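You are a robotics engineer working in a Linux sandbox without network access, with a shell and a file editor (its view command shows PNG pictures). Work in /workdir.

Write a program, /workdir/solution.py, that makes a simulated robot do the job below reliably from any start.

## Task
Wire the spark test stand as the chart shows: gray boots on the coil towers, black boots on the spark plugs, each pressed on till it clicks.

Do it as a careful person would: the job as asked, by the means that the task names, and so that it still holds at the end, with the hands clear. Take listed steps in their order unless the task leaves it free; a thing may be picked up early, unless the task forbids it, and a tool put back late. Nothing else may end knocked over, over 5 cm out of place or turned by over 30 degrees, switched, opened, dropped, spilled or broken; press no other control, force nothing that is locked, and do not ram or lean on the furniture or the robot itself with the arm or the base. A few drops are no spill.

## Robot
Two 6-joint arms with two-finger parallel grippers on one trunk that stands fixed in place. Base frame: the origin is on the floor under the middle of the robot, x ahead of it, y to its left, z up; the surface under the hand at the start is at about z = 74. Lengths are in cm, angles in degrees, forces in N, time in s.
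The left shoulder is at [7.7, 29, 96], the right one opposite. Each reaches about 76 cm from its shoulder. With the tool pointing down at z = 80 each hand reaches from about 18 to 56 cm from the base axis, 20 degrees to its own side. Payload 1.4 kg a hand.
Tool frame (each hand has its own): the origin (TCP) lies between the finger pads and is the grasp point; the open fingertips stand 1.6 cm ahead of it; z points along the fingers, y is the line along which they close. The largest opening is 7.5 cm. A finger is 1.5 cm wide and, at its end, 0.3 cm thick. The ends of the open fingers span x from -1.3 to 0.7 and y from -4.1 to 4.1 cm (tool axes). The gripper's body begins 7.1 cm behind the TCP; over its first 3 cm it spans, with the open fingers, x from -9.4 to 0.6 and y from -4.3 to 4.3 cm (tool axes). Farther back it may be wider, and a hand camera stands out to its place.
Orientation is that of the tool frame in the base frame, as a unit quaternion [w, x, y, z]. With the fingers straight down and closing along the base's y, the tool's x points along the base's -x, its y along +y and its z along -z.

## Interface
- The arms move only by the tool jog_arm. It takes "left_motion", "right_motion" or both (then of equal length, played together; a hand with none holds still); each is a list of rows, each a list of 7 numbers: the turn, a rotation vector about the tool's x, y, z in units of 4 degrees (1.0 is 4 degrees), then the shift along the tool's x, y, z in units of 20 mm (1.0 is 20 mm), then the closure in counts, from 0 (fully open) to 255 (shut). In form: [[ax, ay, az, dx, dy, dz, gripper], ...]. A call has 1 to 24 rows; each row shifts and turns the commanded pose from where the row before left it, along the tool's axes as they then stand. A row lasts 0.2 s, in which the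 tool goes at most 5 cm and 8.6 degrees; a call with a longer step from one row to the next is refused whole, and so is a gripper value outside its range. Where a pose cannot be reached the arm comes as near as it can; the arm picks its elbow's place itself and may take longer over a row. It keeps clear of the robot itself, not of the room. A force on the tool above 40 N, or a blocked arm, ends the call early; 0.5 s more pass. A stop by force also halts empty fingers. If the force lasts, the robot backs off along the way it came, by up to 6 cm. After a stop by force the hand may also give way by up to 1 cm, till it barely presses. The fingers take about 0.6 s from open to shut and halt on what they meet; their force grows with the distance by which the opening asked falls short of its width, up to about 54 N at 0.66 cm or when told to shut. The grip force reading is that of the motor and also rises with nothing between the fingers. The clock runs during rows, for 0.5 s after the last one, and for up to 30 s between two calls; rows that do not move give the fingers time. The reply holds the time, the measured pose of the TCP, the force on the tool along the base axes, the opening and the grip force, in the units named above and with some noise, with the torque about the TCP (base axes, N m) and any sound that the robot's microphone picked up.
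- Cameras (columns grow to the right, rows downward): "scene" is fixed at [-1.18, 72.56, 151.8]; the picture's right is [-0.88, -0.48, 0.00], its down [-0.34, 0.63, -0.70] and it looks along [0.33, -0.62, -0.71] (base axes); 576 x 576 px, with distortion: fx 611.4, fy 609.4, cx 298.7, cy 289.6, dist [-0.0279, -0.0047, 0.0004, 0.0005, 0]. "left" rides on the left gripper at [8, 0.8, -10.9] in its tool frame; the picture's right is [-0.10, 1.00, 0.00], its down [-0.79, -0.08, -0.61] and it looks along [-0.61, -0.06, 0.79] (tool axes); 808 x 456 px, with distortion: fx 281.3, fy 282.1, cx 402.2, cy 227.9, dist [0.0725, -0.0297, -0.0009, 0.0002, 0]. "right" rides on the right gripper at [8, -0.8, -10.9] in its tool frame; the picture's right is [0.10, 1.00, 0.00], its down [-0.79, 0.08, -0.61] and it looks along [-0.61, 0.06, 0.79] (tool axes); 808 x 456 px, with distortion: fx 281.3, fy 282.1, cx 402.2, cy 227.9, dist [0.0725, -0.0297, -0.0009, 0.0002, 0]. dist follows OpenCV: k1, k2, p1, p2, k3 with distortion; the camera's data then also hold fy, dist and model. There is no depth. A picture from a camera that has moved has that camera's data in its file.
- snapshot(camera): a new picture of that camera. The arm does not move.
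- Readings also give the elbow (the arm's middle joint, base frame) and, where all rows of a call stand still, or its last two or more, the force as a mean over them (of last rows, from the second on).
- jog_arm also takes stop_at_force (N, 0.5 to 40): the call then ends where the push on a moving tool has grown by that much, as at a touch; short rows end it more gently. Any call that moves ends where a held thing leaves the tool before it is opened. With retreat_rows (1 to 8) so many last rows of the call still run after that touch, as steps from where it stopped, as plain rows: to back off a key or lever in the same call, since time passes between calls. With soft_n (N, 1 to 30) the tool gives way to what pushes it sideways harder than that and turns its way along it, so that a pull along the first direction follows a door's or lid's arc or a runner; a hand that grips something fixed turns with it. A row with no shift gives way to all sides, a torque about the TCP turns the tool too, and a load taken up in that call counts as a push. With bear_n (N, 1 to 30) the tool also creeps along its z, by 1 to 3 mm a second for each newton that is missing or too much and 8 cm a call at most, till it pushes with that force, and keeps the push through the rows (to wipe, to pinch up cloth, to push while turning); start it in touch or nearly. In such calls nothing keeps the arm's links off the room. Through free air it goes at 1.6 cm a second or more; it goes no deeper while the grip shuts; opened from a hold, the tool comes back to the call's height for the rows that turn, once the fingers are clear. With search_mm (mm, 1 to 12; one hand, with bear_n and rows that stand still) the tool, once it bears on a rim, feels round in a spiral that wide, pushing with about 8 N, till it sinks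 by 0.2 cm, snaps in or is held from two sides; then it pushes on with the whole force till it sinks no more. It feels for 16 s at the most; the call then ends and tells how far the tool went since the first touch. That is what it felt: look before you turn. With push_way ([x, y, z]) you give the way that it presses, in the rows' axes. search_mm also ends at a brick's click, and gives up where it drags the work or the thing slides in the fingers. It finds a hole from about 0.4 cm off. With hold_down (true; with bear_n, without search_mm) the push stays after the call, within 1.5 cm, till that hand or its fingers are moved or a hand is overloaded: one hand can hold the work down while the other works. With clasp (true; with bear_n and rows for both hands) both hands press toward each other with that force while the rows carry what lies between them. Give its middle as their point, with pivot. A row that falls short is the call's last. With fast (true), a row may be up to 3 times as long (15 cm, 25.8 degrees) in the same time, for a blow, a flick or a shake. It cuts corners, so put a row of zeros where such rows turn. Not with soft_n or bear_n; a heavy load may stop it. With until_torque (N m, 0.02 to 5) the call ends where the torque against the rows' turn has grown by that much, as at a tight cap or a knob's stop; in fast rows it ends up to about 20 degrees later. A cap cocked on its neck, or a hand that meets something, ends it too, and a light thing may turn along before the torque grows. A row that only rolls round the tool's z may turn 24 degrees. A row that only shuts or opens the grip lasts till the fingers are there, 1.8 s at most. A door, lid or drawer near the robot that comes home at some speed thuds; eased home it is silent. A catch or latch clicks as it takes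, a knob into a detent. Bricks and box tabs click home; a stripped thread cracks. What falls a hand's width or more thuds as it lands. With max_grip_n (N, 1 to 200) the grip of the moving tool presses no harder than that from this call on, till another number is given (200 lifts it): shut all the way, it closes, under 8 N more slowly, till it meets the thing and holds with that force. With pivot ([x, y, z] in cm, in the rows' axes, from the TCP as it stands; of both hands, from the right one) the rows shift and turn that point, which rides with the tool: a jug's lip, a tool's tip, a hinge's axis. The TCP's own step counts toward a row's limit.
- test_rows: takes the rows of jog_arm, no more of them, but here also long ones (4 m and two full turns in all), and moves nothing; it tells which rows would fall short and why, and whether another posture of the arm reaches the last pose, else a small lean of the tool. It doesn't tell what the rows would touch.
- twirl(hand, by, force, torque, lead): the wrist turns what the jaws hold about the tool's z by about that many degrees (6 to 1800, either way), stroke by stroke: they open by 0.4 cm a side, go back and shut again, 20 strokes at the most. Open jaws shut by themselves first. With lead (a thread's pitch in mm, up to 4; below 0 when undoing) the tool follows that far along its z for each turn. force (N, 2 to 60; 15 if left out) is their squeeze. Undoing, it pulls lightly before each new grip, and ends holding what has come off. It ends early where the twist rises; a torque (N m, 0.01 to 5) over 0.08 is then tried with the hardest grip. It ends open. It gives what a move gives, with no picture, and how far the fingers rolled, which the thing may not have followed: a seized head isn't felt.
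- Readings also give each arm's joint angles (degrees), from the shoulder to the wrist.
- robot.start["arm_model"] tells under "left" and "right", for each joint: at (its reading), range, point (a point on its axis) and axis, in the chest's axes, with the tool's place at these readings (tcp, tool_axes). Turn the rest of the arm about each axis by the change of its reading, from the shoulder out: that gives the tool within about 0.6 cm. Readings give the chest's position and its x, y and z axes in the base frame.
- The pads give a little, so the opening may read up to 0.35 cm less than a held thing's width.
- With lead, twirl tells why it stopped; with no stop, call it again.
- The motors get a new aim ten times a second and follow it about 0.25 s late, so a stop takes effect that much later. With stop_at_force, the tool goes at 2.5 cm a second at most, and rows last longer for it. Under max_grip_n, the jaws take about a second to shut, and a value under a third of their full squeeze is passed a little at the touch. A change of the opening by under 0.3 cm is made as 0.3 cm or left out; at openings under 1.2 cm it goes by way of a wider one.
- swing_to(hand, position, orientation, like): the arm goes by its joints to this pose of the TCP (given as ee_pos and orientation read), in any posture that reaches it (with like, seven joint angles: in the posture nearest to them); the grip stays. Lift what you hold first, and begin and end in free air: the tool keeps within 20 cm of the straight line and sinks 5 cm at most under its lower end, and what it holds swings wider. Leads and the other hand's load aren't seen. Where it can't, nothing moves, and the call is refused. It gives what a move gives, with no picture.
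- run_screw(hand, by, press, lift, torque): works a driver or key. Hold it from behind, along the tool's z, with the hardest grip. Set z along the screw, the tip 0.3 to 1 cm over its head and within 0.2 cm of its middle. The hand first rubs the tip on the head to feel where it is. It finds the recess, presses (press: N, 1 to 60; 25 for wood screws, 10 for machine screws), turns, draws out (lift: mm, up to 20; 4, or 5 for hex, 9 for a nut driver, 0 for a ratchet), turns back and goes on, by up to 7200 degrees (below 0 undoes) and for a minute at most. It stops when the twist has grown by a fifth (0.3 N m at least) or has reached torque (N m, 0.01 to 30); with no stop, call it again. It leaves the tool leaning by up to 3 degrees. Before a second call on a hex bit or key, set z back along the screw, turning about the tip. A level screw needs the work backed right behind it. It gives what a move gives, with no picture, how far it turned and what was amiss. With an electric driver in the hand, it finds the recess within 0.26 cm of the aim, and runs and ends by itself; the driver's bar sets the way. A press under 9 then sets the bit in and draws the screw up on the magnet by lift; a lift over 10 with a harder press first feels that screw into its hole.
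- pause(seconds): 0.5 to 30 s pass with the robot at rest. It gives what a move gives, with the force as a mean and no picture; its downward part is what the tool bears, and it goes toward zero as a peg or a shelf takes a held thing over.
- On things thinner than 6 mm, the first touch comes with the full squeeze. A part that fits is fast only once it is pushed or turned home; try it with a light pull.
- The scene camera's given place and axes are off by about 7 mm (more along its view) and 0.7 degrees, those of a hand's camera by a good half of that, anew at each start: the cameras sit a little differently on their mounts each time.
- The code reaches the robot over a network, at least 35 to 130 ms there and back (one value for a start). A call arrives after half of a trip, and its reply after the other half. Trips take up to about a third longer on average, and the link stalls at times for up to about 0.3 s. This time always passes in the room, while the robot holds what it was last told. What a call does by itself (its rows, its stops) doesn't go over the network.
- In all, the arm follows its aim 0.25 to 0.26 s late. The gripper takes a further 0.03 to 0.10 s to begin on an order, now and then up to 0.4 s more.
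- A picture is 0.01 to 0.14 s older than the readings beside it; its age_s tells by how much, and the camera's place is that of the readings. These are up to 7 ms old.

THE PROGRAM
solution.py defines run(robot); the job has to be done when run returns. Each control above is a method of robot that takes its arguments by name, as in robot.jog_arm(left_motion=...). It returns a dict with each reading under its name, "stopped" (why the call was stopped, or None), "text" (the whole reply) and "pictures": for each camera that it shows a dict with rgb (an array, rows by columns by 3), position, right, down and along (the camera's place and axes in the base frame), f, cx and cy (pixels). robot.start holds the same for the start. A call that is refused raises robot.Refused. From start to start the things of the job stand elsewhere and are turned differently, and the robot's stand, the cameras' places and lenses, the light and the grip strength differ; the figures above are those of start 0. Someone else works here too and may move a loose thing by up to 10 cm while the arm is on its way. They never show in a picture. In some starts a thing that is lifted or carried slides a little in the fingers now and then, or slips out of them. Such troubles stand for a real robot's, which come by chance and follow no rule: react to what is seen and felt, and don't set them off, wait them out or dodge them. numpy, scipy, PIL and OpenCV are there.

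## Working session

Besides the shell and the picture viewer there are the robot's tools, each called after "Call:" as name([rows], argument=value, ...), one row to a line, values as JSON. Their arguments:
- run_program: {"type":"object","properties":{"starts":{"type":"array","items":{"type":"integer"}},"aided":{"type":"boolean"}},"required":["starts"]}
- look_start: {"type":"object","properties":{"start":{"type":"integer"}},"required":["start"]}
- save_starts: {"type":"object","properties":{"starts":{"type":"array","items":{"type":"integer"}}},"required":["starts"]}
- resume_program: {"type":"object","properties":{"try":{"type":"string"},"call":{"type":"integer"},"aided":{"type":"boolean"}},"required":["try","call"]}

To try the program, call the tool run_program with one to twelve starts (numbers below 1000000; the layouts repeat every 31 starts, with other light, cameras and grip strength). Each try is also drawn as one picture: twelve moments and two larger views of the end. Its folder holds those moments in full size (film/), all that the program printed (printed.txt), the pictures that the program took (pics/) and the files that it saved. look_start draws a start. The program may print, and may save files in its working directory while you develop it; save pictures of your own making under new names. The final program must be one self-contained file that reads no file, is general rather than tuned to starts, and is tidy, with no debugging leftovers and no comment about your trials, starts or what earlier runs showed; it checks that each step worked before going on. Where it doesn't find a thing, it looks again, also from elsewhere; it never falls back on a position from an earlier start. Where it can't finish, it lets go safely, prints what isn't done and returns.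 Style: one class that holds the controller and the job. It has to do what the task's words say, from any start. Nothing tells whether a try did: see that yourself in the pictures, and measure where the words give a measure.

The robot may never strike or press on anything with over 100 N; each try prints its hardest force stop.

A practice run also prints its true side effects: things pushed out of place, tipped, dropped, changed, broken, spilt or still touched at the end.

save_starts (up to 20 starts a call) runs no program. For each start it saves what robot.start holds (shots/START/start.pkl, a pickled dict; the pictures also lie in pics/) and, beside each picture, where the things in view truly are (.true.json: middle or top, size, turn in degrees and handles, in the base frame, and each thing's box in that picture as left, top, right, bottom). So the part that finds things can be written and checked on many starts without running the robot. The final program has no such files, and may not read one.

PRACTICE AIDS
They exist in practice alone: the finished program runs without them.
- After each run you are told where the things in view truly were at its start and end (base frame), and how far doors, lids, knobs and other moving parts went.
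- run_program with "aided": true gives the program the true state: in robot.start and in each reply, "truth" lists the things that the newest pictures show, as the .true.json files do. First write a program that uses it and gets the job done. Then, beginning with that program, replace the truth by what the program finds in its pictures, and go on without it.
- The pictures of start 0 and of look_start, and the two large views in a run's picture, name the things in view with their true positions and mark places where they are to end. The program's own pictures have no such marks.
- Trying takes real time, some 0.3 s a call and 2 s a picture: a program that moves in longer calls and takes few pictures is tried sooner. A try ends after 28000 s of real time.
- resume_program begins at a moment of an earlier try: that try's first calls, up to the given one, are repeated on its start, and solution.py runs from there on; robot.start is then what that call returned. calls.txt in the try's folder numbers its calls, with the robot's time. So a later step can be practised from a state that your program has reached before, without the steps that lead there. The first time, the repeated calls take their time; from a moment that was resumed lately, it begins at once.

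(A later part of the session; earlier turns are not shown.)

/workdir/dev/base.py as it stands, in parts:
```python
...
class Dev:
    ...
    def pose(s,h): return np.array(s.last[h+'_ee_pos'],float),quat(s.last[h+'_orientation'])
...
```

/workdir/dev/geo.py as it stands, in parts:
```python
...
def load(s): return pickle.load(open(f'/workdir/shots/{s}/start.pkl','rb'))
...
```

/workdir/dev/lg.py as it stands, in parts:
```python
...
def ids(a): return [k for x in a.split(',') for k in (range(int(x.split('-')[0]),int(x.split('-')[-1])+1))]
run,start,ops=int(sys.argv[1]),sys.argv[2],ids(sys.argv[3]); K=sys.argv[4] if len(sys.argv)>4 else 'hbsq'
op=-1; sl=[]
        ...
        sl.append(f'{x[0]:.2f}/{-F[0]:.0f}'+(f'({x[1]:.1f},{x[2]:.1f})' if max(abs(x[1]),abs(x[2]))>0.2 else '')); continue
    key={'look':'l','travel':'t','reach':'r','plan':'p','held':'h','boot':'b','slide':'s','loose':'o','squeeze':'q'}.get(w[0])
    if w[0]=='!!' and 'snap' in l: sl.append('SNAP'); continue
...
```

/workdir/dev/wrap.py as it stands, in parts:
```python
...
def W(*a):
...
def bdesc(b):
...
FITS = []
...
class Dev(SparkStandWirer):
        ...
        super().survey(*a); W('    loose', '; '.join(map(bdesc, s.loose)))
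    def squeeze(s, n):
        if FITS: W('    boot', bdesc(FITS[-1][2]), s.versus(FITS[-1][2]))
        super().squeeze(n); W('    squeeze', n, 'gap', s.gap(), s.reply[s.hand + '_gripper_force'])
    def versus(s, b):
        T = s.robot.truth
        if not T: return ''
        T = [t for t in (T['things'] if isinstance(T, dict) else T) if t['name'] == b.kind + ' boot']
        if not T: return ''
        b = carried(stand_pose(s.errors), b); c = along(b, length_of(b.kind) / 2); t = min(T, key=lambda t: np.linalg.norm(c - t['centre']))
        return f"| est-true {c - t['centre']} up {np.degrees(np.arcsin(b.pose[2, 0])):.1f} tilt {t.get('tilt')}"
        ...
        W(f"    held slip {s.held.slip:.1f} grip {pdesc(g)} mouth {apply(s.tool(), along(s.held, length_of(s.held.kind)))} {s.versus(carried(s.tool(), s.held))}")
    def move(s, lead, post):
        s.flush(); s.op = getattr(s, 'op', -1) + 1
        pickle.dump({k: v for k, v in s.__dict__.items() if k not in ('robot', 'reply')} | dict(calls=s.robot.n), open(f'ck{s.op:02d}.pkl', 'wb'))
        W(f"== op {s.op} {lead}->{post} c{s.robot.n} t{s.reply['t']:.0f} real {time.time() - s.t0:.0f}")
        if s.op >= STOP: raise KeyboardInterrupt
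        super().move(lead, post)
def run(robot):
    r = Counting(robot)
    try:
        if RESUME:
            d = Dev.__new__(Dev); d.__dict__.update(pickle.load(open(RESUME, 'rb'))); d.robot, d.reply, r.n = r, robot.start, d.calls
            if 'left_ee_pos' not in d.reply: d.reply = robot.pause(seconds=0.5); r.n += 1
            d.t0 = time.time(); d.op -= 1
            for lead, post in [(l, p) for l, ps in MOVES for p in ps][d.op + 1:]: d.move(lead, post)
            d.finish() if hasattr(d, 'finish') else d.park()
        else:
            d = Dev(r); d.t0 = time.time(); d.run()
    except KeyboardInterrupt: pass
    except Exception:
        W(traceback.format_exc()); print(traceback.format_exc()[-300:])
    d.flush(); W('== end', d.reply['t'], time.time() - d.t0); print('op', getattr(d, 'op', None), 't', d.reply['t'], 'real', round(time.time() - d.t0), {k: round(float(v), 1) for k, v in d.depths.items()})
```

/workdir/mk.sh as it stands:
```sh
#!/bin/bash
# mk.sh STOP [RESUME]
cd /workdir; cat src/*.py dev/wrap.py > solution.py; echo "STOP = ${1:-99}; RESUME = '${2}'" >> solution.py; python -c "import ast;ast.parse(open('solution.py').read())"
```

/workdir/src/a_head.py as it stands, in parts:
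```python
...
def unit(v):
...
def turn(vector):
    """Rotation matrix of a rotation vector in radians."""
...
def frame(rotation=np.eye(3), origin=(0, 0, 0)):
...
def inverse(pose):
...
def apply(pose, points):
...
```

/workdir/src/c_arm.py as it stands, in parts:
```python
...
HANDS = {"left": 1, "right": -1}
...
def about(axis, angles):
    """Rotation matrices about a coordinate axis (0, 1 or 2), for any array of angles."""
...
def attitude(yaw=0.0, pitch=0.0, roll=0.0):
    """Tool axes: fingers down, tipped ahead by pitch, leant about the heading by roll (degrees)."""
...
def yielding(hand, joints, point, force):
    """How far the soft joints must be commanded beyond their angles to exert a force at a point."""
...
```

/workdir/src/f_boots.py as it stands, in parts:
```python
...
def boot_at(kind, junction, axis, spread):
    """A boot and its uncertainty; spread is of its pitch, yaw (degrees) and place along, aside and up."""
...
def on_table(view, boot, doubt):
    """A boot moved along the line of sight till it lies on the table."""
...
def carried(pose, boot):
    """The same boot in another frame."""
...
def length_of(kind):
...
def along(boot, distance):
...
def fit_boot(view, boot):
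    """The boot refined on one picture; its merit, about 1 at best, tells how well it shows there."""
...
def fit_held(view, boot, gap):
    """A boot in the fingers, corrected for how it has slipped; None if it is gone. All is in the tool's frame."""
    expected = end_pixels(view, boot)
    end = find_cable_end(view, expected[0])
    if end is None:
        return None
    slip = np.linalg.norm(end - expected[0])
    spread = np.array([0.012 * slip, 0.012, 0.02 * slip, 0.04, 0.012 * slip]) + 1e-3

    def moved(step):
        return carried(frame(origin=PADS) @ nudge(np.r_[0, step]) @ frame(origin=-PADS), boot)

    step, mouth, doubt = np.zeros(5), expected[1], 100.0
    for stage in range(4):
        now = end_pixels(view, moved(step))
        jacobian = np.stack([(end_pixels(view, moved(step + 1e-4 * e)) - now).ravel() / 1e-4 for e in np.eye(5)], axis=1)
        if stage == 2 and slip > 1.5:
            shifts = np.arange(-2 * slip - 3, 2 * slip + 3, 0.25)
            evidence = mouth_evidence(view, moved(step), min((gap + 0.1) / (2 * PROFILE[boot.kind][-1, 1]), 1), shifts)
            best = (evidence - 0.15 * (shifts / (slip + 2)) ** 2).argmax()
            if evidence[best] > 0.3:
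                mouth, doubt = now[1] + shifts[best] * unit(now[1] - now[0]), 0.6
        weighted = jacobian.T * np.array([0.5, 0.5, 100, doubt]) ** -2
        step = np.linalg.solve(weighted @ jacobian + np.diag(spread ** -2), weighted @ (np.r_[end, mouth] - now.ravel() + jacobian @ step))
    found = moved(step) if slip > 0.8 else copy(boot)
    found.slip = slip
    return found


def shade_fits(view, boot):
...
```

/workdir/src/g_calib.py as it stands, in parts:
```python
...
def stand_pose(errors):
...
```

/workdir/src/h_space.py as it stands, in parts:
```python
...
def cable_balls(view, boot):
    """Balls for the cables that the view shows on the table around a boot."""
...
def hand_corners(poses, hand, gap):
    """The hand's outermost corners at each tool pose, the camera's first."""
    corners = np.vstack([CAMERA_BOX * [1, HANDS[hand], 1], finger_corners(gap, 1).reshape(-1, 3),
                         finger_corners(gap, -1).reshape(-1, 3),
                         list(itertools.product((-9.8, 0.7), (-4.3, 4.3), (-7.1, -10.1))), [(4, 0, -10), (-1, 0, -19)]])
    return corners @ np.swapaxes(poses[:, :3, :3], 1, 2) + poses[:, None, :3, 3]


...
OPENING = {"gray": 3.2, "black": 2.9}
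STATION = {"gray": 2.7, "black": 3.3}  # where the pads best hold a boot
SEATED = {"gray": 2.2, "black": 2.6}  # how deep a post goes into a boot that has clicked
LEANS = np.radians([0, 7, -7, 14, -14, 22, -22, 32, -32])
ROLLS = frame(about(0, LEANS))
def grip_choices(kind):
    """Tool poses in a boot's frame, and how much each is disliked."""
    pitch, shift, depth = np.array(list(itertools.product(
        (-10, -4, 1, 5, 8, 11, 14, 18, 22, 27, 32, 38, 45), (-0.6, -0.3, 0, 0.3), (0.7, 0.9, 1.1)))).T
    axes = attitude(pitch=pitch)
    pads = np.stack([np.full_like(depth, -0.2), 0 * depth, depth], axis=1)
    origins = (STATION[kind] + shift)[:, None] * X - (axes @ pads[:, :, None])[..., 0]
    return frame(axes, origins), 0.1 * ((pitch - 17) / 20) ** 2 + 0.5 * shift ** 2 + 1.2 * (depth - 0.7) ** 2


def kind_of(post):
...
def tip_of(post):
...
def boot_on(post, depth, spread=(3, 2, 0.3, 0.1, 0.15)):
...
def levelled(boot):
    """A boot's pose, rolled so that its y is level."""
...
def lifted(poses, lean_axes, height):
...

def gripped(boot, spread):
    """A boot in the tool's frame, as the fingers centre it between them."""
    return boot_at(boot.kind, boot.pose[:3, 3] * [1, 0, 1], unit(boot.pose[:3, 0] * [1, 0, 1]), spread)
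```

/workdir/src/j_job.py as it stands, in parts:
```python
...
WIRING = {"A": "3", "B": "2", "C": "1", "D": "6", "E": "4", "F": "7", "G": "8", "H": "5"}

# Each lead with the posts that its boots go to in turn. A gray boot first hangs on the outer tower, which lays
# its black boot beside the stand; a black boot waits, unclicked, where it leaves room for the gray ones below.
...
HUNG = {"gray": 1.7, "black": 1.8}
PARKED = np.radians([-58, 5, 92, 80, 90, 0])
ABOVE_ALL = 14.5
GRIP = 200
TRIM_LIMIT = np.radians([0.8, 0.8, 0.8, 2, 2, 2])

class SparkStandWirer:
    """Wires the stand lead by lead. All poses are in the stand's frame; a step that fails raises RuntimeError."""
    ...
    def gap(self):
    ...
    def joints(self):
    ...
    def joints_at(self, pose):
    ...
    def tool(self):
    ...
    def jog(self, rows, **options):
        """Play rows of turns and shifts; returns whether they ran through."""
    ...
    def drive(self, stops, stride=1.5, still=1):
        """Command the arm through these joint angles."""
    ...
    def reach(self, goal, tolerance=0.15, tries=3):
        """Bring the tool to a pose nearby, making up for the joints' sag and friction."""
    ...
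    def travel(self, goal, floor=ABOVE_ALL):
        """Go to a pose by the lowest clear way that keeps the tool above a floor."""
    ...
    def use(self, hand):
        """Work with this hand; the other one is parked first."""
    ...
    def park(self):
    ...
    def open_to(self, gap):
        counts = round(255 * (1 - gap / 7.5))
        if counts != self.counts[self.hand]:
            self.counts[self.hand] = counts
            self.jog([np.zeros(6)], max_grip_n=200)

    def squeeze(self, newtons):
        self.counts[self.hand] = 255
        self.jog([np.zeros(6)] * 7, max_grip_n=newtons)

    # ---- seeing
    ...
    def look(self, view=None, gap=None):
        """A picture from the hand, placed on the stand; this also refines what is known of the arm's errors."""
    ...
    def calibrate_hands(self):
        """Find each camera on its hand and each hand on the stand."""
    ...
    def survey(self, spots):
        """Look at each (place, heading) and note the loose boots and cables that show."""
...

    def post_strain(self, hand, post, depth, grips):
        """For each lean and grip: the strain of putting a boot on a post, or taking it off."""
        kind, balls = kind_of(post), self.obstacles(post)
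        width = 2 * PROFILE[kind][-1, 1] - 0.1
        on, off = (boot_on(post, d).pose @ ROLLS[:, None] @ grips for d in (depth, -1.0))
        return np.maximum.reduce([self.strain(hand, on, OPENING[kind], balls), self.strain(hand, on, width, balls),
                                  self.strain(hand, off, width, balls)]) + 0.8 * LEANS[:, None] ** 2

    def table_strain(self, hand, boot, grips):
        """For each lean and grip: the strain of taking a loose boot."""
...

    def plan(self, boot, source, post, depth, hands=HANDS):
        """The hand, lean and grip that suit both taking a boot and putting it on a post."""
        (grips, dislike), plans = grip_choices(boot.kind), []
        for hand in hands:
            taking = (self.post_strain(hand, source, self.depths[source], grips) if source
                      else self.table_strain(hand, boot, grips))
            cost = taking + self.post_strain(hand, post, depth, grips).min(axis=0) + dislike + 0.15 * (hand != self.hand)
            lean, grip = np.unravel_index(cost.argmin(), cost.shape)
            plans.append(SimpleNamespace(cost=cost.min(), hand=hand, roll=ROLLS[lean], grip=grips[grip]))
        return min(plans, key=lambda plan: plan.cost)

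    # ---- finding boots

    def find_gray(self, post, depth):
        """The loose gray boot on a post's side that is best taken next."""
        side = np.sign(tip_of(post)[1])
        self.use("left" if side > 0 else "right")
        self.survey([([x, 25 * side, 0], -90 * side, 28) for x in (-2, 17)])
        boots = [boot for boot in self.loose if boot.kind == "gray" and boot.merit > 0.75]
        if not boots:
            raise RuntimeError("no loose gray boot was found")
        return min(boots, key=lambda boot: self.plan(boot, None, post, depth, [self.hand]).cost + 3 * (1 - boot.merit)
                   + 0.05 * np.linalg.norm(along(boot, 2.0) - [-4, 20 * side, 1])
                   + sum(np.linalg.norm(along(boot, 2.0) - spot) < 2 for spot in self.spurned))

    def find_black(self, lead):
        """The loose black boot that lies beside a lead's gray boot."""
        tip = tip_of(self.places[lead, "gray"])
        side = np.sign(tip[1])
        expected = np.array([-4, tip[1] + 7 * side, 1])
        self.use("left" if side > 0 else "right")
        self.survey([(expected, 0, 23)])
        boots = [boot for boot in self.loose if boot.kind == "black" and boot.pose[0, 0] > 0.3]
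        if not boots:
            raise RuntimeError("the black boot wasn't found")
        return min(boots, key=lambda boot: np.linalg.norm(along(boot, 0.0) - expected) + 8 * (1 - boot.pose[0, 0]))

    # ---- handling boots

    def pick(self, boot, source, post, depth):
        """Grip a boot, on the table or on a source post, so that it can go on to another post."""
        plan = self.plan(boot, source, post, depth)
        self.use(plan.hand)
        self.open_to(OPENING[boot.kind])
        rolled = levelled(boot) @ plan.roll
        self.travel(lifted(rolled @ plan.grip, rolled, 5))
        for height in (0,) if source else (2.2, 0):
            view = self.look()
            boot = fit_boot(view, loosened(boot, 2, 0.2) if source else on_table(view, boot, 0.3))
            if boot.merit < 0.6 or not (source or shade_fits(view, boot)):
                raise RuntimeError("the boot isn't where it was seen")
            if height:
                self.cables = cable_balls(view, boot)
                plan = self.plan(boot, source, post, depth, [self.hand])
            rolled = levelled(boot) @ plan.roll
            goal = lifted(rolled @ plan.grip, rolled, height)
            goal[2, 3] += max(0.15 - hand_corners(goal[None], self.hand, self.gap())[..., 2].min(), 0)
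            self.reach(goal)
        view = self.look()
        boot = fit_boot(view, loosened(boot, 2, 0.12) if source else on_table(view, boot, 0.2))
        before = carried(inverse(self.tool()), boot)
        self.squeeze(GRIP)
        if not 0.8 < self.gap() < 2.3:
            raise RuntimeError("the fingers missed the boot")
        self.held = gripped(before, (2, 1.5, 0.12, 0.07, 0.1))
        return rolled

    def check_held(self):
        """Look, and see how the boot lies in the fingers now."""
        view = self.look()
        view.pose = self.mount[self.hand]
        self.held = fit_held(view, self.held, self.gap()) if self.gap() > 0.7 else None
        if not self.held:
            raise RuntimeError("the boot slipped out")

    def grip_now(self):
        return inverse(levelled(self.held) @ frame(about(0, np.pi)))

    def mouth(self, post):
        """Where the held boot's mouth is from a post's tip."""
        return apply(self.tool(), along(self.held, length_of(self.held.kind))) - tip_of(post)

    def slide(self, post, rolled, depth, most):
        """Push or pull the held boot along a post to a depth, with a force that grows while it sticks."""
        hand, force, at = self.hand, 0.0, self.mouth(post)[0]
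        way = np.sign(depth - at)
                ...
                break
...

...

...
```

```bash
cd /workdir/dev; cat > t23.py <<'E'
from lib import *
exec(open('/workdir/src/j_job.py').read())
S=pickle.load(open('stands.pkl','rb'))
class R: start=pickle.load(open('/workdir/shots/0/start.pkl','rb'))
w=SparkStandWirer(R)
def grip_choices(kind):
    pitch, shift, depth = np.array(list(itertools.product((-10, -4, 1, 6, 11, 16, 22, 28, 35, 45), (-0.9,-0.6, -0.3, 0), (0.7, 1.0)))).T
    axes = attitude(pitch=pitch)
    pads = np.stack([np.full_like(depth, -0.2), 0 * depth, depth], axis=1)
    origins = (STATION[kind] + shift)[:, None] * X - (axes @ pads[:, :, None])[..., 0]
    return frame(axes, origins), 0.1 * ((pitch - 17) / 20) ** 2 + 0.3 * shift ** 2 + 1.2 * (depth - 0.7) ** 2
for s in (22,3,16,25,28,27,0,2,9):
    w.errors[12:]=S[s]; print(s,S[s][:2].round())
    for g,p in (('D','4'),('C','3')):
        w.depths={g:1.7}; y0=tip_of(g)[1]; line=''
        for x in (-2.6,-4,-5.5):
            line+=f' | x{x}'
            for off in (5,6,7,8,9,10,11):
                a=np.radians(4.5*(off-4)); ax=np.array([np.cos(a),np.sin(a),0]); b=boot_at('black',np.array([x,y0+off,.86])-2.58*ax,ax,(1,1,1,1,1))
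                line+=' %4.1f'%min(w.plan(b,None,p,1.8).cost,9.9)
        print('  ',g,line,flush=True)
E
time python t23.py
```

```text
22 [27. -6.]
   D  | x-2.6  9.9  9.9  9.9  9.9  9.9  6.2  6.2 | x-4  4.0  3.3  3.9  4.3  2.8  3.3  2.6 | x-5.5  0.3  0.5  0.3  0.6  0.5  0.5  0.3
   C  | x-2.6  9.9  9.9  9.4  9.9  6.3  1.2  0.4 | x-4  4.0  3.3  3.9  4.3  2.3  0.5  0.2 | x-5.5  0.3  0.5  0.3  0.6  0.5  0.2  0.2
3 [ 30. -11.]
   D  | x-2.6  3.5  3.6  2.6  5.2  4.6  2.8  3.2 | x-4  1.2  1.7  0.6  1.1  1.3  0.4  0.6 | x-5.5  0.3  0.5  0.3  0.6  0.5  0.2  0.2
   C  | x-2.6  3.5  3.6  2.6  5.2  3.5  0.7  0.4 | x-4  0.8  1.3  0.2  0.6  1.3  0.2  0.1 | x-5.5  0.3  0.5  0.3  0.3  0.3  0.2  0.2
16 [30. 10.]
   D  | x-2.6  4.2  5.1  3.7  5.3  5.6  2.8  4.5 | x-4  3.5  3.3  3.3  3.4  3.1  1.3  2.3 | x-5.5  0.3  0.5  0.3  0.6  0.6  0.5  0.3
   C  | x-2.6  4.2  5.1  3.7  5.3  3.5  0.7  0.4 | x-4  3.5  3.3  3.3  3.4  2.1  0.3  0.2 | x-5.5  0.3  0.5  0.3  0.6  0.6  0.2  0.2
25 [31. -2.]
   D  | x-2.6  3.5  3.6  2.6  4.0  4.6  1.1  1.7 | x-4  0.3  0.5  0.2  0.4  0.8  0.2  0.6 | x-5.5  0.2  0.2  0.2  0.2  0.3  0.2  0.2
   C  | x-2.6  3.5  3.6  2.6  3.2  3.5  0.6  0.4 | x-4  0.3  0.4  0.2  0.4  0.8  0.2  0.1 | x-5.5  0.2  0.2  0.2  0.2  0.2  0.2  0.1
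28 [32.  1.]
   D  | x-2.6  3.0  3.2  0.8  1.8  4.0  0.6  0.6 | x-4  0.3  0.4  0.2  0.4  0.8  0.2  0.3 | x-5.5  0.1  0.1  0.1  0.1  0.1  0.1  0.1
   C  | x-2.6  3.0  3.2  0.8  1.8  3.5  0.6  0.4 | x-4  0.3  0.4  0.2  0.4  0.8  0.2  0.1 | x-5.5  0.1  0.1  0.1  0.1  0.1  0.1  0.1
27 [34. -1.]
   D  | x-2.6  0.7  1.5  0.2  0.8  1.3  0.4  0.4 | x-4  0.1  0.2  0.1  0.1  0.3  0.1  0.1 | x-5.5  0.1  0.1  0.1  0.1  0.1  0.1  0.1
   C  | x-2.6  0.7  1.5  0.2  0.8  1.3  0.4  0.4 | x-4  0.1  0.2  0.1  0.1  0.3  0.1  0.1 | x-5.5  0.1  0.1  0.1  0.1  0.1  0.1  0.1
0 [35. 12.]
   D  | x-2.6  0.5  0.6  0.2  0.6  1.0  0.4  0.4 | x-4  0.1  0.1  0.1  0.1  0.2  0.1  0.1 | x-5.5  0.1  0.1  0.1  0.1  0.1  0.1  0.1
   C  | x-2.6  0.5  0.6  0.2  0.6  1.0  0.4  0.4 | x-4  0.1  0.1  0.1  0.1  0.2  0.1  0.1 | x-5.5  0.1  0.1  0.1  0.1  0.1  0.1  0.1
2 [40.  6.]
   D  | x-2.6  0.5  0.6  0.2  0.6  1.0  0.4  0.4 | x-4  0.1  0.1  0.1  0.1  0.2  0.1  0.1 | x-5.5  0.1  0.1  0.1  0.1  0.1  0.1  0.1
   C  | x-2.6  0.5  0.6  0.2  0.6  1.0  0.4  0.4 | x-4  0.1  0.1  0.1  0.1  0.2  0.1  0.1 | x-5.5  0.1  0.1  0.1  0.1  0.1  0.1  0.1
9 [46. 12.]
   D  | x-2.6  0.5  0.6  0.2  0.6  1.0  0.4  0.4 | x-4  0.1  0.1  0.1  0.1  0.2  0.1  0.1 | x-5.5  0.1  0.1  0.1  0.1  0.1  0.1  0.1
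   C  | x-2.6  0.5  0.6  0.2  0.6  1.0  0.4  0.4 | x-4  0.1  0.1  0.1  0.1  0.2  0.1  0.1 | x-5.5  0.1  0.1  0.1  0.1  0.1  0.1  0.1
real	1m41.181s
user	1m18.065s
sys	0m23.273s
```

```bash
cd /workdir; python - <<'E'
p='src/f_boots.py'; s=open(p).read()
s=s.replace('''    spread = np.array([0.012 * slip, 0.012, 0.02 * slip, 0.04, 0.012 * slip]) + 1e-3
''','''    spread = np.array([0.025, 0.012, 0.08, 0.04, 0.02]) + slip * np.array([0.012, 0, 0.02, 0, 0.01])
''').replace("        if stage == 2 and slip > 1.5:\n            shifts = np.arange(-2 * slip - 3, 2 * slip + 3, 0.25)","        if stage == 2:\n            shifts = np.arange(-2 * slip - 4, 2 * slip + 4, 0.25)")
s=s.replace("(shifts / (slip + 2)) ** 2","(shifts / (slip + 3)) ** 2").replace("found = moved(step) if slip > 0.8 else copy(boot)","found = moved(step)")
open(p,'w').write(s)

p='src/h_space.py'; s=open(p).read()
s=s.replace('SEATED = {"gray": 2.2, "black": 2.6}','SEATED = {"gray": 1.75, "black": 2.2}')
s=s.replace('''        (-10, -4, 1, 5, 8, 11, 14, 18, 22, 27, 32, 38, 45), (-0.6, -0.3, 0, 0.3), (0.7, 0.9, 1.1)))).T''','''        (-10, -4, 1, 5, 9, 13, 17, 22, 27, 32, 38, 45), (-0.6, -0.3, 0, 0.3 if kind == "gray" else -0.9), (0.7, 1.0)))).T''')
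s=s.replace("0.5 * shift ** 2 + 1.2","0.4 * shift ** 2 + 1.2").replace("[(4, 0, -10), (-1, 0, -19)]","[(4, 0, -10), (2, 0, -14), (-1, 0, -19)]")
s=s.replace('''def gripped(boot, spread):
    """A boot in the tool's frame, as the fingers centre it between them."""
    return boot_at(boot.kind, boot.pose[:3, 3] * [1, 0, 1], unit(boot.pose[:3, 0] * [1, 0, 1]), spread)''','''def gripped(boot):
    """A boot in the tool's frame, as the fingers centre it between them."""
    return boot_at(boot.kind, boot.pose[:3, 3] * [1, 0, 1], unit(boot.pose[:3, 0] * [1, 0, 1]), np.ones(5))''')
open(p,'w').write(s)

p='src/j_job.py'; s=open(p).read()
a=s.index('# Each lead with the posts'); b=s.index('PARKED =')
s=s[:a]+'''# Each lead with the posts that its boots go to in turn. The towers are filled from the middle out. The hand can't
# get to a tower under a black boot, so some black boots wait on another plug, unclicked. Where the stand is too near
# to take a black boot from before the towers, the gray one first hangs on an outer tower.
MOVES = "D:D3 E:E4 F:F5 G:G6 H:H G:8 F:7 D:6 H:5 C:C3 B:B2 A:A C:1 A:3"
NEAR_MOVES = "D:B5D3 E:G4E F:G5F G:G6 H:H G:8 F:7 D:6 C:B5C B:B2 A:A C:1 A:3 H:5"
HUNG = {"gray": 1.7, "black": 1.9}
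'''+s[b:]
s=s.replace('GRIP = 200\n','')
s=s.replace('''    def squeeze(self, newtons):
        self.counts[self.hand] = 255
        self.jog([np.zeros(6)] * 7, max_grip_n=newtons)
''','')
s=s.replace("self.jog([np.zeros(6)], max_grip_n=200)\n\n","self.jog([np.zeros(6)])\n")
a=s.index('    # ---- finding boots')
s=s[:a]+'''    # ---- finding boots

    def find_gray(self, post):
        """The loose gray boot on a post's side that is best taken next."""
        side = np.sign(tip_of(post)[1])
        self.use("left" if side > 0 else "right")
        self.survey([([x, 25 * side, 0], -90 * side, 28) for x in (-2, 17)])
        boots = [boot for boot in self.loose if boot.kind == "gray" and boot.merit > 0.75]
        if not boots:
            raise RuntimeError("no loose gray boot was found")
        return min(boots, key=lambda boot: self.plan(boot, None, post, [self.hand]).cost + 3 * (1 - boot.merit)
                   + 0.05 * np.linalg.norm(along(boot, 2.0) - [-4, 20 * side, 1])
                   + sum(np.linalg.norm(along(boot, 2.0) - spot) < 2 for spot in self.spurned))

    def find_black(self, lead):
        """The loose black boot whose cable runs toward that of a lead's gray boot."""
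        tip = tip_of(self.places[lead, "gray"])
        side = np.sign(tip[1])
        self.use("left" if side > 0 else "right")
        junction, bend = np.array([-5.5, tip[1] + 7 * side, 1]), np.array([-15, tip[1] + 2.5 * side, 1])

        def misfit(boot):
            return np.linalg.norm(along(boot, -10.0) - bend) + 0.5 * np.linalg.norm(along(boot, 0.0) - junction)

        for shift, heading in ((0, 0), (-7, -40), (5, 30), (-3, -75)):
            self.survey([(junction + [1.5, shift * side, 0], heading * side, 23)])
            boots = [boot for boot in self.loose if boot.kind == "black" and misfit(boot) < 11]
            if boots:
                return min(boots, key=misfit)
        raise RuntimeError("the black boot wasn't found")

    def see_on(self, post):
        """The boot that hangs or sits on a post, as it shows from here."""
        boot = fit_boot(self.look(), boot_on(post, self.depths[post], (4, 5, 0.35, 0.3, 0.2)))
        mouth = along(boot, length_of(boot.kind)) - tip_of(post)
        if boot.merit < 0.15 or np.linalg.norm(mouth[1:]) > 0.7:
            self.forget(post)
            raise RuntimeError(f"the boot has come off {post}")
        self.depths[post] = mouth[0]
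        return boot

    def forget(self, post):
        self.places = {boot: place for boot, place in self.places.items() if place != post}
        del self.depths[post]

    # ---- handling boots

    def pick(self, boot, source, post):
        """Grip a boot, on the table or on a source post, so that it can go on to another post."""
        plan = self.plan(boot, source, post)
        self.use(plan.hand)
        self.open_to(OPENING[boot.kind])
        rolled = levelled(boot) @ plan.roll
        self.travel(lifted(rolled @ plan.grip, rolled, 5))
        for height in (0, None) if source else (2.2, 0, None):
            if source:
                boot = self.see_on(source)
            else:
                view = self.look()
                boot = fit_boot(view, on_table(view, boot, 0.3))
                if boot.merit < 0.6 or not shade_fits(view, boot):
                    raise RuntimeError("the boot isn't where it was seen")
            if height:
                self.cables = cable_balls(view, boot)
                plan = self.plan(boot, source, post, [self.hand])
            if height is not None:
                rolled = levelled(boot) @ plan.roll
                goal = lifted(rolled @ plan.grip, rolled, height)
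                goal[2, 3] += max(0.15 - hand_corners(goal[None], self.hand, self.gap())[..., 2].min(), 0)
                self.reach(goal)
        before = carried(inverse(self.tool()), boot)
        self.open_to(0)
        if not 0.8 < self.gap() < 2.3:
            raise RuntimeError("the fingers missed the boot")
        self.held = gripped(before)
        return rolled

    def check_held(self):
        """Look, and see how the boot lies in the fingers now."""
        view = self.look()
        view.pose = self.mount[self.hand]
        self.held = fit_held(view, self.held, self.gap()) if self.gap() > 0.7 else None
        if not self.held:
            raise RuntimeError("the boot slipped out")

    def grip_now(self):
        return inverse(levelled(self.held) @ frame(about(0, np.pi)))

    def mouth(self, post):
        """Where the held boot's mouth is from a post's tip."""
        return apply(self.tool(), along(self.held, length_of(self.held.kind))) - tip_of(post)

    def slide(self, post, rolled, depth, most):
        """Push or pull the held boot along a post to a depth, with a force that grows while it sticks."""
        hand, force, at = self.hand, 1.0, self.mouth(post)[0]
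        way = np.sign(depth - at)
        self.clicked = False
        while way * (depth - at) > 0 and force < (most if at > 0.45 or way < 0 else 9) and not (self.clicked and way > 0):
            goal = frame(origin=(at + 0.35 * way) * X) @ rolled @ self.grip_now()
            target = self.joints_at(goal)
            point = apply(stand_pose(self.errors), tip_of(post))
            push = yielding(hand, target, point, way * force * stand_pose(self.errors)[:3, 0])
            if not self.drive([target + self.trim[hand] + push]):
                break
            gained = way * (self.mouth(post)[0] - at)
            at += way * gained
            force = max(force + (max(1.6, 0.2 * force) if gained < 0.2 else min(4 * (0.4 - gained), 0.8)), 0)
            level = frame(origin=(way * gained - 0.35 * way) * X) @ goal
            self.trim[hand] = np.clip(self.trim[hand] + 0.4 * (self.joints_at(level) - self.joints()),
                                      -TRIM_LIMIT, TRIM_LIMIT)
        self.drive([self.joints()])
        return self.mouth(post)[0]

    def put(self, post, home, dragged):
        """Carry the held boot to a post and press it on: till it clicks, or only so far that it hangs there."""
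        kind = self.held.kind
        roll = ROLLS[self.post_strain(self.hand, post, self.grip_now()[None]).argmin()]
        rolled = boot_on(post, 0).pose @ roll
        on_tip = rolled @ self.grip_now()
        if kind == "black":
            self.travel(lifted(frame(origin=-1.3 * X) @ on_tip, rolled, 3))
        else:
            if dragged:
                self.travel(frame(origin=[-3, 25 * np.sign(tip_of(post)[1]) - tip_of(post)[1], 1]) @ on_tip, 0)
            self.travel(frame(origin=-2.2 * X) @ on_tip, 0)
        self.check_held()
        for shift in (0, 0.2, -0.2, 0.4, -0.4):
            shifted = frame(origin=shift * Z) @ rolled
            for _ in range(3):
                if not self.reach(frame(origin=-0.6 * X) @ shifted @ self.grip_now(), 0.08, 4):
                    raise RuntimeError("the hand didn't get to the post")
                self.check_held()
                if np.linalg.norm(self.mouth(post)[1:] - [0, shift]) < 0.17:
                    break
            reached = self.slide(post, shifted, 3.2 if home else HUNG[kind], 38 if home else 17)
            if self.clicked or (not home and reached > 0.8):
                self.depths[post] = SEATED[kind] if self.clicked else reached
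                break
            self.slide(post, shifted, -0.5, 25)
        else:
            raise RuntimeError("the boot wouldn't go on")
        self.held = None
        self.open_to(OPENING[kind])
        self.reach(lifted(self.tool(), rolled, 5), 1)

    def move(self, lead, post):
        """Bring one of a lead's boots to a post."""
        kind, source = kind_of(post), self.places.get((lead, kind_of(post)))
        if source:
            boot = boot_on(source, self.depths[source])
        else:
            boot = self.find_gray(post) if kind == "gray" else self.find_black(lead)
        rolled = self.pick(boot, source, post)
        if source:
            if self.slide(source, frame(rolled[:3, :3], boot_on(source, 0).pose[:3, 3]), -0.7, 38) > 0:
                raise RuntimeError("the boot wouldn't come off")
            self.forget(source)
        else:
            self.reach(lifted(self.tool(), rolled, 4), 1)
            self.check_held()
        self.put(post, self.is_home(lead, post), dragged=not source)
        self.places[lead, kind] = post
        self.see_on(post)

    def is_home(self, lead, post):
        return post in (lead, WIRING[lead])

    def let_go(self):
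        """Open the fingers and lift the hand clear."""
        self.held = None
        self.open_to(3.2)
        self.reach(frame(origin=5 * Z) @ self.tool(), 1)

    def moves(self):
        near = self.errors[12] < 33.5
        return [(move[0], post) for move in (NEAR_MOVES if near else MOVES).split() for post in move[2:]]

    def work(self, lead, post):
        for _ in range(3):
            try:
                return self.move(lead, post)
            except RuntimeError as trouble:
                self.note(f"lead {lead}, post {post}: {trouble}")
                self.let_go()
        raise RuntimeError(f"lead {lead} isn't on {post}")

    def note(self, text):
        print(text)

    def run(self):
        self.calibrate_hands()
        self.todo = self.moves()
        for lead, post in self.todo:
            self.work(lead, post)
        self.park()


def run(robot):
    SparkStandWirer(robot).run()
'''
s=s.replace('''    def post_strain(self, hand, post, depth, grips):''','''    def post_strain(self, hand, post, grips):''').replace("for d in (depth, -1.0))","for d in (SEATED[kind] + 0.2, -1.0))")
s=s.replace("def plan(self, boot, source, post, depth, hands=HANDS):","def plan(self, boot, source, post, hands=HANDS):").replace('''            taking = (self.post_strain(hand, source, self.depths[source], grips) if source
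                      else self.table_strain(hand, boot, grips))''','''            taking = self.post_strain(hand, source, grips) if source else self.table_strain(hand, boot, grips)''').replace("self.post_strain(hand, post, depth, grips).min","self.post_strain(hand, post, grips).min")
open(p,'w').write(s)

p='dev/wrap.py'; s=open(p).read()
a=s.index('    def squeeze(s, n):'); b=s.index('    def versus(')
s=s[:a]+'''    def open_to(s, gap):
        if gap == 0 and FITS: W('    boot', bdesc(FITS[-1][2]), s.versus(FITS[-1][2]))
        super().open_to(gap)
        if gap == 0: W('    squeeze gap', s.gap(), s.reply[s.hand + '_gripper_force'])
    def see_on(s, post):
        try: return super().see_on(post)
        finally: W('    seen', post, bdesc(FITS[-1][2]), 'mouth', along(FITS[-1][2], length_of(kind_of(post))) - tip_of(post))
    def note(s, text): W('    # NOTE', text); print(text)
    def is_home(s, lead, post): return super().is_home(lead, post) or (s.errors[12] > 42)
'''+s[b:]
s=s.replace("    def move(s, lead, post):","    def work(s, lead, post):").replace("super().move(lead, post)","super().work(lead, post)")
s=s.replace("[(l, p) for l, ps in MOVES for p in ps][d.op + 1:]: d.move(lead, post)","d.todo[d.op + 1:]: d.work(lead, post)")
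s=s.replace("print(traceback.format_exc()[-300:])","print(traceback.format_exc().split('\\n')[-2])")
open(p,'w').write(s)
p='dev/lg.py'; s=open(p).read()
s=s.replace("'squeeze':'q'}","'squeeze':'q','seen':'v'}").replace("else 'hbsq'","else 'hbsv'")
open(p,'w').write(s)
E
sed -n '/def open_to/,/def picture/p' src/j_job.py; ./mk.sh 8; python dev/mock.py; tail -3 /tmp/mock/log.txt | cut -c1-200
```

```text
    def open_to(self, gap):
        counts = round(255 * (1 - gap / 7.5))
        if counts != self.counts[self.hand]:
            self.counts[self.hand] = counts
            self.jog([np.zeros(6)])

    # ---- seeing

    def picture(self):
lead D, post D: the boot slipped out
lead D, post D: the boot slipped out
lead D, post D: the boot slipped out
RuntimeError: lead D isn't on D
op 0 t 0.0 real 6 {}
RuntimeError: lead D isn't on D

== end 0.0 5.90086817741394
```

```bash
cd /workdir; ./mk.sh 99
```

```text
(no output)
```

Call:
run_program(starts=[0,3,6,2], aided=true)

```text
start 0: the program ran to its end; ended at 178 s after 121 calls; force stops 0; side effects: none; picture: runs/017_start0/film.png
truly, at the start (base frame, cm): red ignition lead middle [35.6, 47.1, 74.8]; gray boot middle [29.0, 37.8, 75.0], turned 159.0 degrees; black boot middle [41.0, 36.8, 75.0], turned -153.0 degrees; red ignition lead middle [23.7, -25.0, 74.5]; gray boot middle [28.2, -15.9, 75.0], turned -18.0 degrees; black boot middle [31.8, -18.2, 74.9], turned 16.0 degrees; red ignition lead middle [33.8, 34.5, 74.5]; gray boot middle [29.6, 25.3, 75.0], turned 8.0 degrees; black boot middle [33.9, 23.9, 74.9], turned 2.0 degrees; red ignition lead middle [34.1, -30.3, 74.8]; gray boot middle [34.5, -20.2, 75.1], turned -85.0 degrees; black boot middle [30.1, -20.6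, 76.1], turned -91.0 degrees; red ignition lead middle [42.6, 41.7, 74.5]; gray boot middle [45.4, 32.1, 75.1], turned 102.0 degrees; black boot middle [49.4, 33.7, 74.9], turned -158.0 degrees; red ignition lead middle [44.9, -23.4, 74.5]
truly, at the end (base frame, cm): red ignition lead middle [35.6, 47.1, 74.8]; gray boot middle [29.1, 37.8, 75.0], turned 159.0 degrees; black boot middle [41.0, 36.8, 75.0], turned -154.0 degrees; red ignition lead middle [23.7, -25.0, 74.5]; gray boot middle [28.2, -15.9, 75.0], turned -17.0 degrees; black boot middle [31.8, -18.2, 74.9], turned -1.0 degrees; red ignition lead middle [28.9, 15.0, 81.1]; gray boot middle [35.8, 11.0, 77.8], turned 135.0 degrees; black boot middle [41.0, 15.0, 84.3], turned 96.0 degrees; red ignition lead middle [34.1, -30.4, 74.8]; gray boot middle [34.5, -20.2, 75.1], turned -87.0 degrees; black boot middle [30.1, -20.7, 76.1], turned -91.0 degrees; red ignition lead middle [42.6, 41.8, 74.5]; gray boot middle [45.4, 32.1, 75.1], turned 83.0 degrees; black boot middle [49.4, 33.7, 74.9], turned -156.0 degrees; red ignition lead middle [44.9, -23.4, 74.5]
lead E, post E: the boot isn't where it was seen
lead E, post E: the boot isn't where it was seen
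lead E, post E: the boot isn't where it was seen
RuntimeError: lead E isn't on E
op 2 t 178.2 real 313 {'D': 1.6, '3': 1.6}

start 3: the program ran to its end; ended at 196 s after 163 calls; force stops 0; side effects: none; picture: runs/017_start3/film.png
truly, at the start (base frame, cm): red ignition lead middle [22.9, 21.6, 74.5]; gray boot middle [18.2, 12.7, 75.0], turned 11.0 degrees; black boot middle [22.3, 11.0, 74.9], turned 163.0 degrees; red ignition lead middle [32.1, -48.2, 74.5]; gray boot middle [24.2, -42.1, 75.0], turned 44.0 degrees; black boot middle [27.5, -38.5, 74.9], turned 55.0 degrees; red ignition lead middle [26.6, 12.2, 74.5]; gray boot middle [24.8, 2.1, 75.1], turned 51.0 degrees; black boot middle [29.3, 2.2, 74.9], turned 136.0 degrees; red ignition lead middle [41.6, -43.1, 74.9]; gray boot middle [36.2, -35.1, 75.0], turned -140.0 degrees; black boot middle [37.8, -33.6, 74.9], turned -144.0 degrees; red ignition lead middle [54.5, 17.3, 74.5]; gray boot middle [49.8, 8.4, 75.0], turned 46.0 degrees; black boot middle [53.9, 6.7, 74.9], turned -10.0 degrees; red ignition lead middle [51.3, -39.2, 74.5]
truly, at the end (base frame, cm): red ignition lead middle [22.9, 21.5, 74.5]; black boot middle [22.3, 11.0, 74.9], turned -9.0 degrees; red ignition lead middle [32.1, -48.2, 74.5]; gray boot middle [24.2, -42.1, 75.0], turned 44.0 degrees; black boot middle [27.5, -38.5, 74.9], turned 55.0 degrees; red ignition lead middle [24.0, -4.9, 81.9]; gray boot middle [30.8, -9.0, 77.8], turned 82.0 degrees; black boot middle [36.0, -5.0, 84.4], turned -134.0 degrees; red ignition lead middle [41.6, -43.1, 74.9]; gray boot middle [36.2, -35.1, 75.0], turned -140.0 degrees; black boot middle [37.8, -33.6, 74.9], turned -144.0 degrees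; red ignition lead middle [54.5, 17.3, 74.5]; gray boot middle [49.8, 8.4, 75.0], turned 46.0 degrees; black boot middle [53.9, 6.7, 74.9], turned -10.0 degrees; red ignition lead middle [51.3, -39.2, 74.5]; gray boot middle [49.0, -29.3, 75.0], turned 18.0 degrees
Refused: row 2 steps farther than a row can; nothing moved
op 4 t 195.0 real 409 {'D': 1.7, '3': 1.6}

start 6: the program ran to its end; ended at 112 s after 89 calls; force stops 0; side effects: none; picture: runs/017_start6/film.png
truly, at the start (base frame, cm): red ignition lead middle [26.2, 24.0, 74.5]; gray boot middle [27.8, 14.1, 75.0], turned -160.0 degrees; black boot middle [32.1, 15.3, 74.9], turned -160.0 degrees; red ignition lead middle [38.5, -30.2, 74.5]; gray boot middle [31.9, -22.5, 75.0], turned 46.0 degrees; black boot middle [35.5, -20.0, 74.9], turned 64.0 degrees; red ignition lead middle [43.8, 32.1, 74.5]; gray boot middle [40.6, 22.6, 75.0], turned 20.0 degrees; black boot middle [44.9, 21.6, 74.9], turned 100.0 degrees; red ignition lead middle [46.7, -41.2, 74.5]; gray boot middle [44.3, -31.6, 75.0], turned 4.0 degrees; black boot middle [47.5, -30.6, 74.9], turned 107.0 degrees; red ignition lead middle [53.5, 27.7, 74.5]; gray boot middle [51.4, 17.8, 75.0], turned 26.0 degrees; black boot middle [55.8, 17.3, 74.9], turned 107.0 degrees; red ignition lead middle [60.2, -33.6, 74.5]
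truly, at the end (base frame, cm): red ignition lead middle [34.0, 0.0, 81.2]; gray boot middle [40.8, -4.0, 77.8], turned -144.0 degrees; black boot middle [46.1, 0.0, 84.4], turned 92.0 degrees; red ignition lead middle [38.5, -30.2, 74.5]; gray boot middle [31.9, -22.5, 75.0], turned 46.0 degrees; black boot middle [35.5, -20.0, 74.9], turned 64.0 degrees; red ignition lead middle [43.8, 32.1, 74.5]; gray boot middle [40.6, 22.6, 75.0], turned 20.0 degrees; black boot middle [44.9, 21.6, 74.9], turned 100.0 degrees; red ignition lead middle [46.7, -41.2, 74.5]; gray boot middle [44.3, -31.6, 75.0], turned 4.0 degrees; black boot middle [47.5, -30.6, 74.9], turned 107.0 degrees; red ignition lead middle [53.5, 27.7, 74.5]; gray boot middle [51.4, 17.8, 75.0], turned 26.0 degrees; black boot middle [55.8, 17.3, 74.9], turned 107.0 degrees; red ignition lead middle [60.2, -33.6, 74.5]
Refused: row 2 steps farther than a row can; nothing moved
op 2 t 112.2 real 218 {'D': 1.6, '3': 1.7}

start 2: the program ran to its end; ended at 489 s after 345 calls; force stops 0; side effects: ht lead a on the floor; ht lead b on the floor; picture: runs/017_start2/film.png
truly, at the start (base frame, cm): red ignition lead middle [36.8, 38.7, 74.5]; gray boot middle [34.7, 28.8, 75.0], turned 7.0 degrees; black boot middle [39.1, 28.4, 74.9], turned 10.0 degrees; red ignition lead middle [36.6, -25.0, 74.5]; gray boot middle [32.1, -16.0, 75.0], turned 29.0 degrees; black boot middle [36.2, -14.4, 74.9], turned 51.0 degrees; red ignition lead middle [33.3, 26.5, 75.0]; gray boot middle [29.9, 16.9, 75.1], turned 149.0 degrees; black boot middle [34.3, 16.2, 74.9], turned 166.0 degrees; red ignition lead middle [48.8, -32.8, 75.1]; gray boot middle [41.8, -25.6, 75.2], turned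 -63.0 degrees; black boot middle [44.3, -23.3, 75.0], turned -54.0 degrees; red ignition lead middle [56.2, 39.4, 74.5]; gray boot middle [49.7, 31.6, 75.0], turned -2.0 degrees; black boot middle [53.4, 29.2, 74.9], turned 79.0 degrees; red ignition lead middle [56.2, -21.1, 74.7]
truly, at the end (base frame, cm): red ignition lead middle [33.9, 9.9, 81.3]; gray boot middle [40.8, 6.0, 77.8], turned 129.0 degrees; black boot middle [46.1, 10.0, 84.4], turned 120.0 degrees; red ignition lead middle [34.7, 4.3, 82.8]; gray boot middle [40.8, 2.0, 77.8], turned 111.0 degrees; black boot middle [46.7, 6.0, 84.4], turned 89.0 degrees; red ignition lead middle [30.5, -4.1, 77.4]; gray boot middle [40.8, -6.0, 77.8], turned 4.0 degrees; black boot middle [38.4, -8.2, 74.8], turned 46.0 degrees; red ignition lead middle [56.2, 39.4, 74.5]; gray boot middle [49.7, 31.6, 75.0], turned -2.0 degrees; black boot middle [53.4, 29.2, 74.9], turned 79.0 degrees; red ignition lead middle [51.4, -21.0, 74.6]; gray boot middle [55.3, -12.3, 75.4], turned -157.0 degrees; black boot middle [59.4, -13.8, 74.9], turned 101.0 degrees; red ignition lead middle [63.3, 29.2, 74.5]
lead D, post D: the boot slipped out
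lead D, post D: the boot isn't where it was seen
lead G, post 6: the black boot wasn't found
lead G, post 6: the black boot wasn't found
lead G, post 6: the black boot wasn't found
RuntimeError: lead G isn't on 6
op 7 t 488.8 real 892 {'D': 1.6, '3': 1.7, 'E': 1.7, '4': 2.2, 'F': 1.6, '5': 1.7, 'G': 1.7}
```

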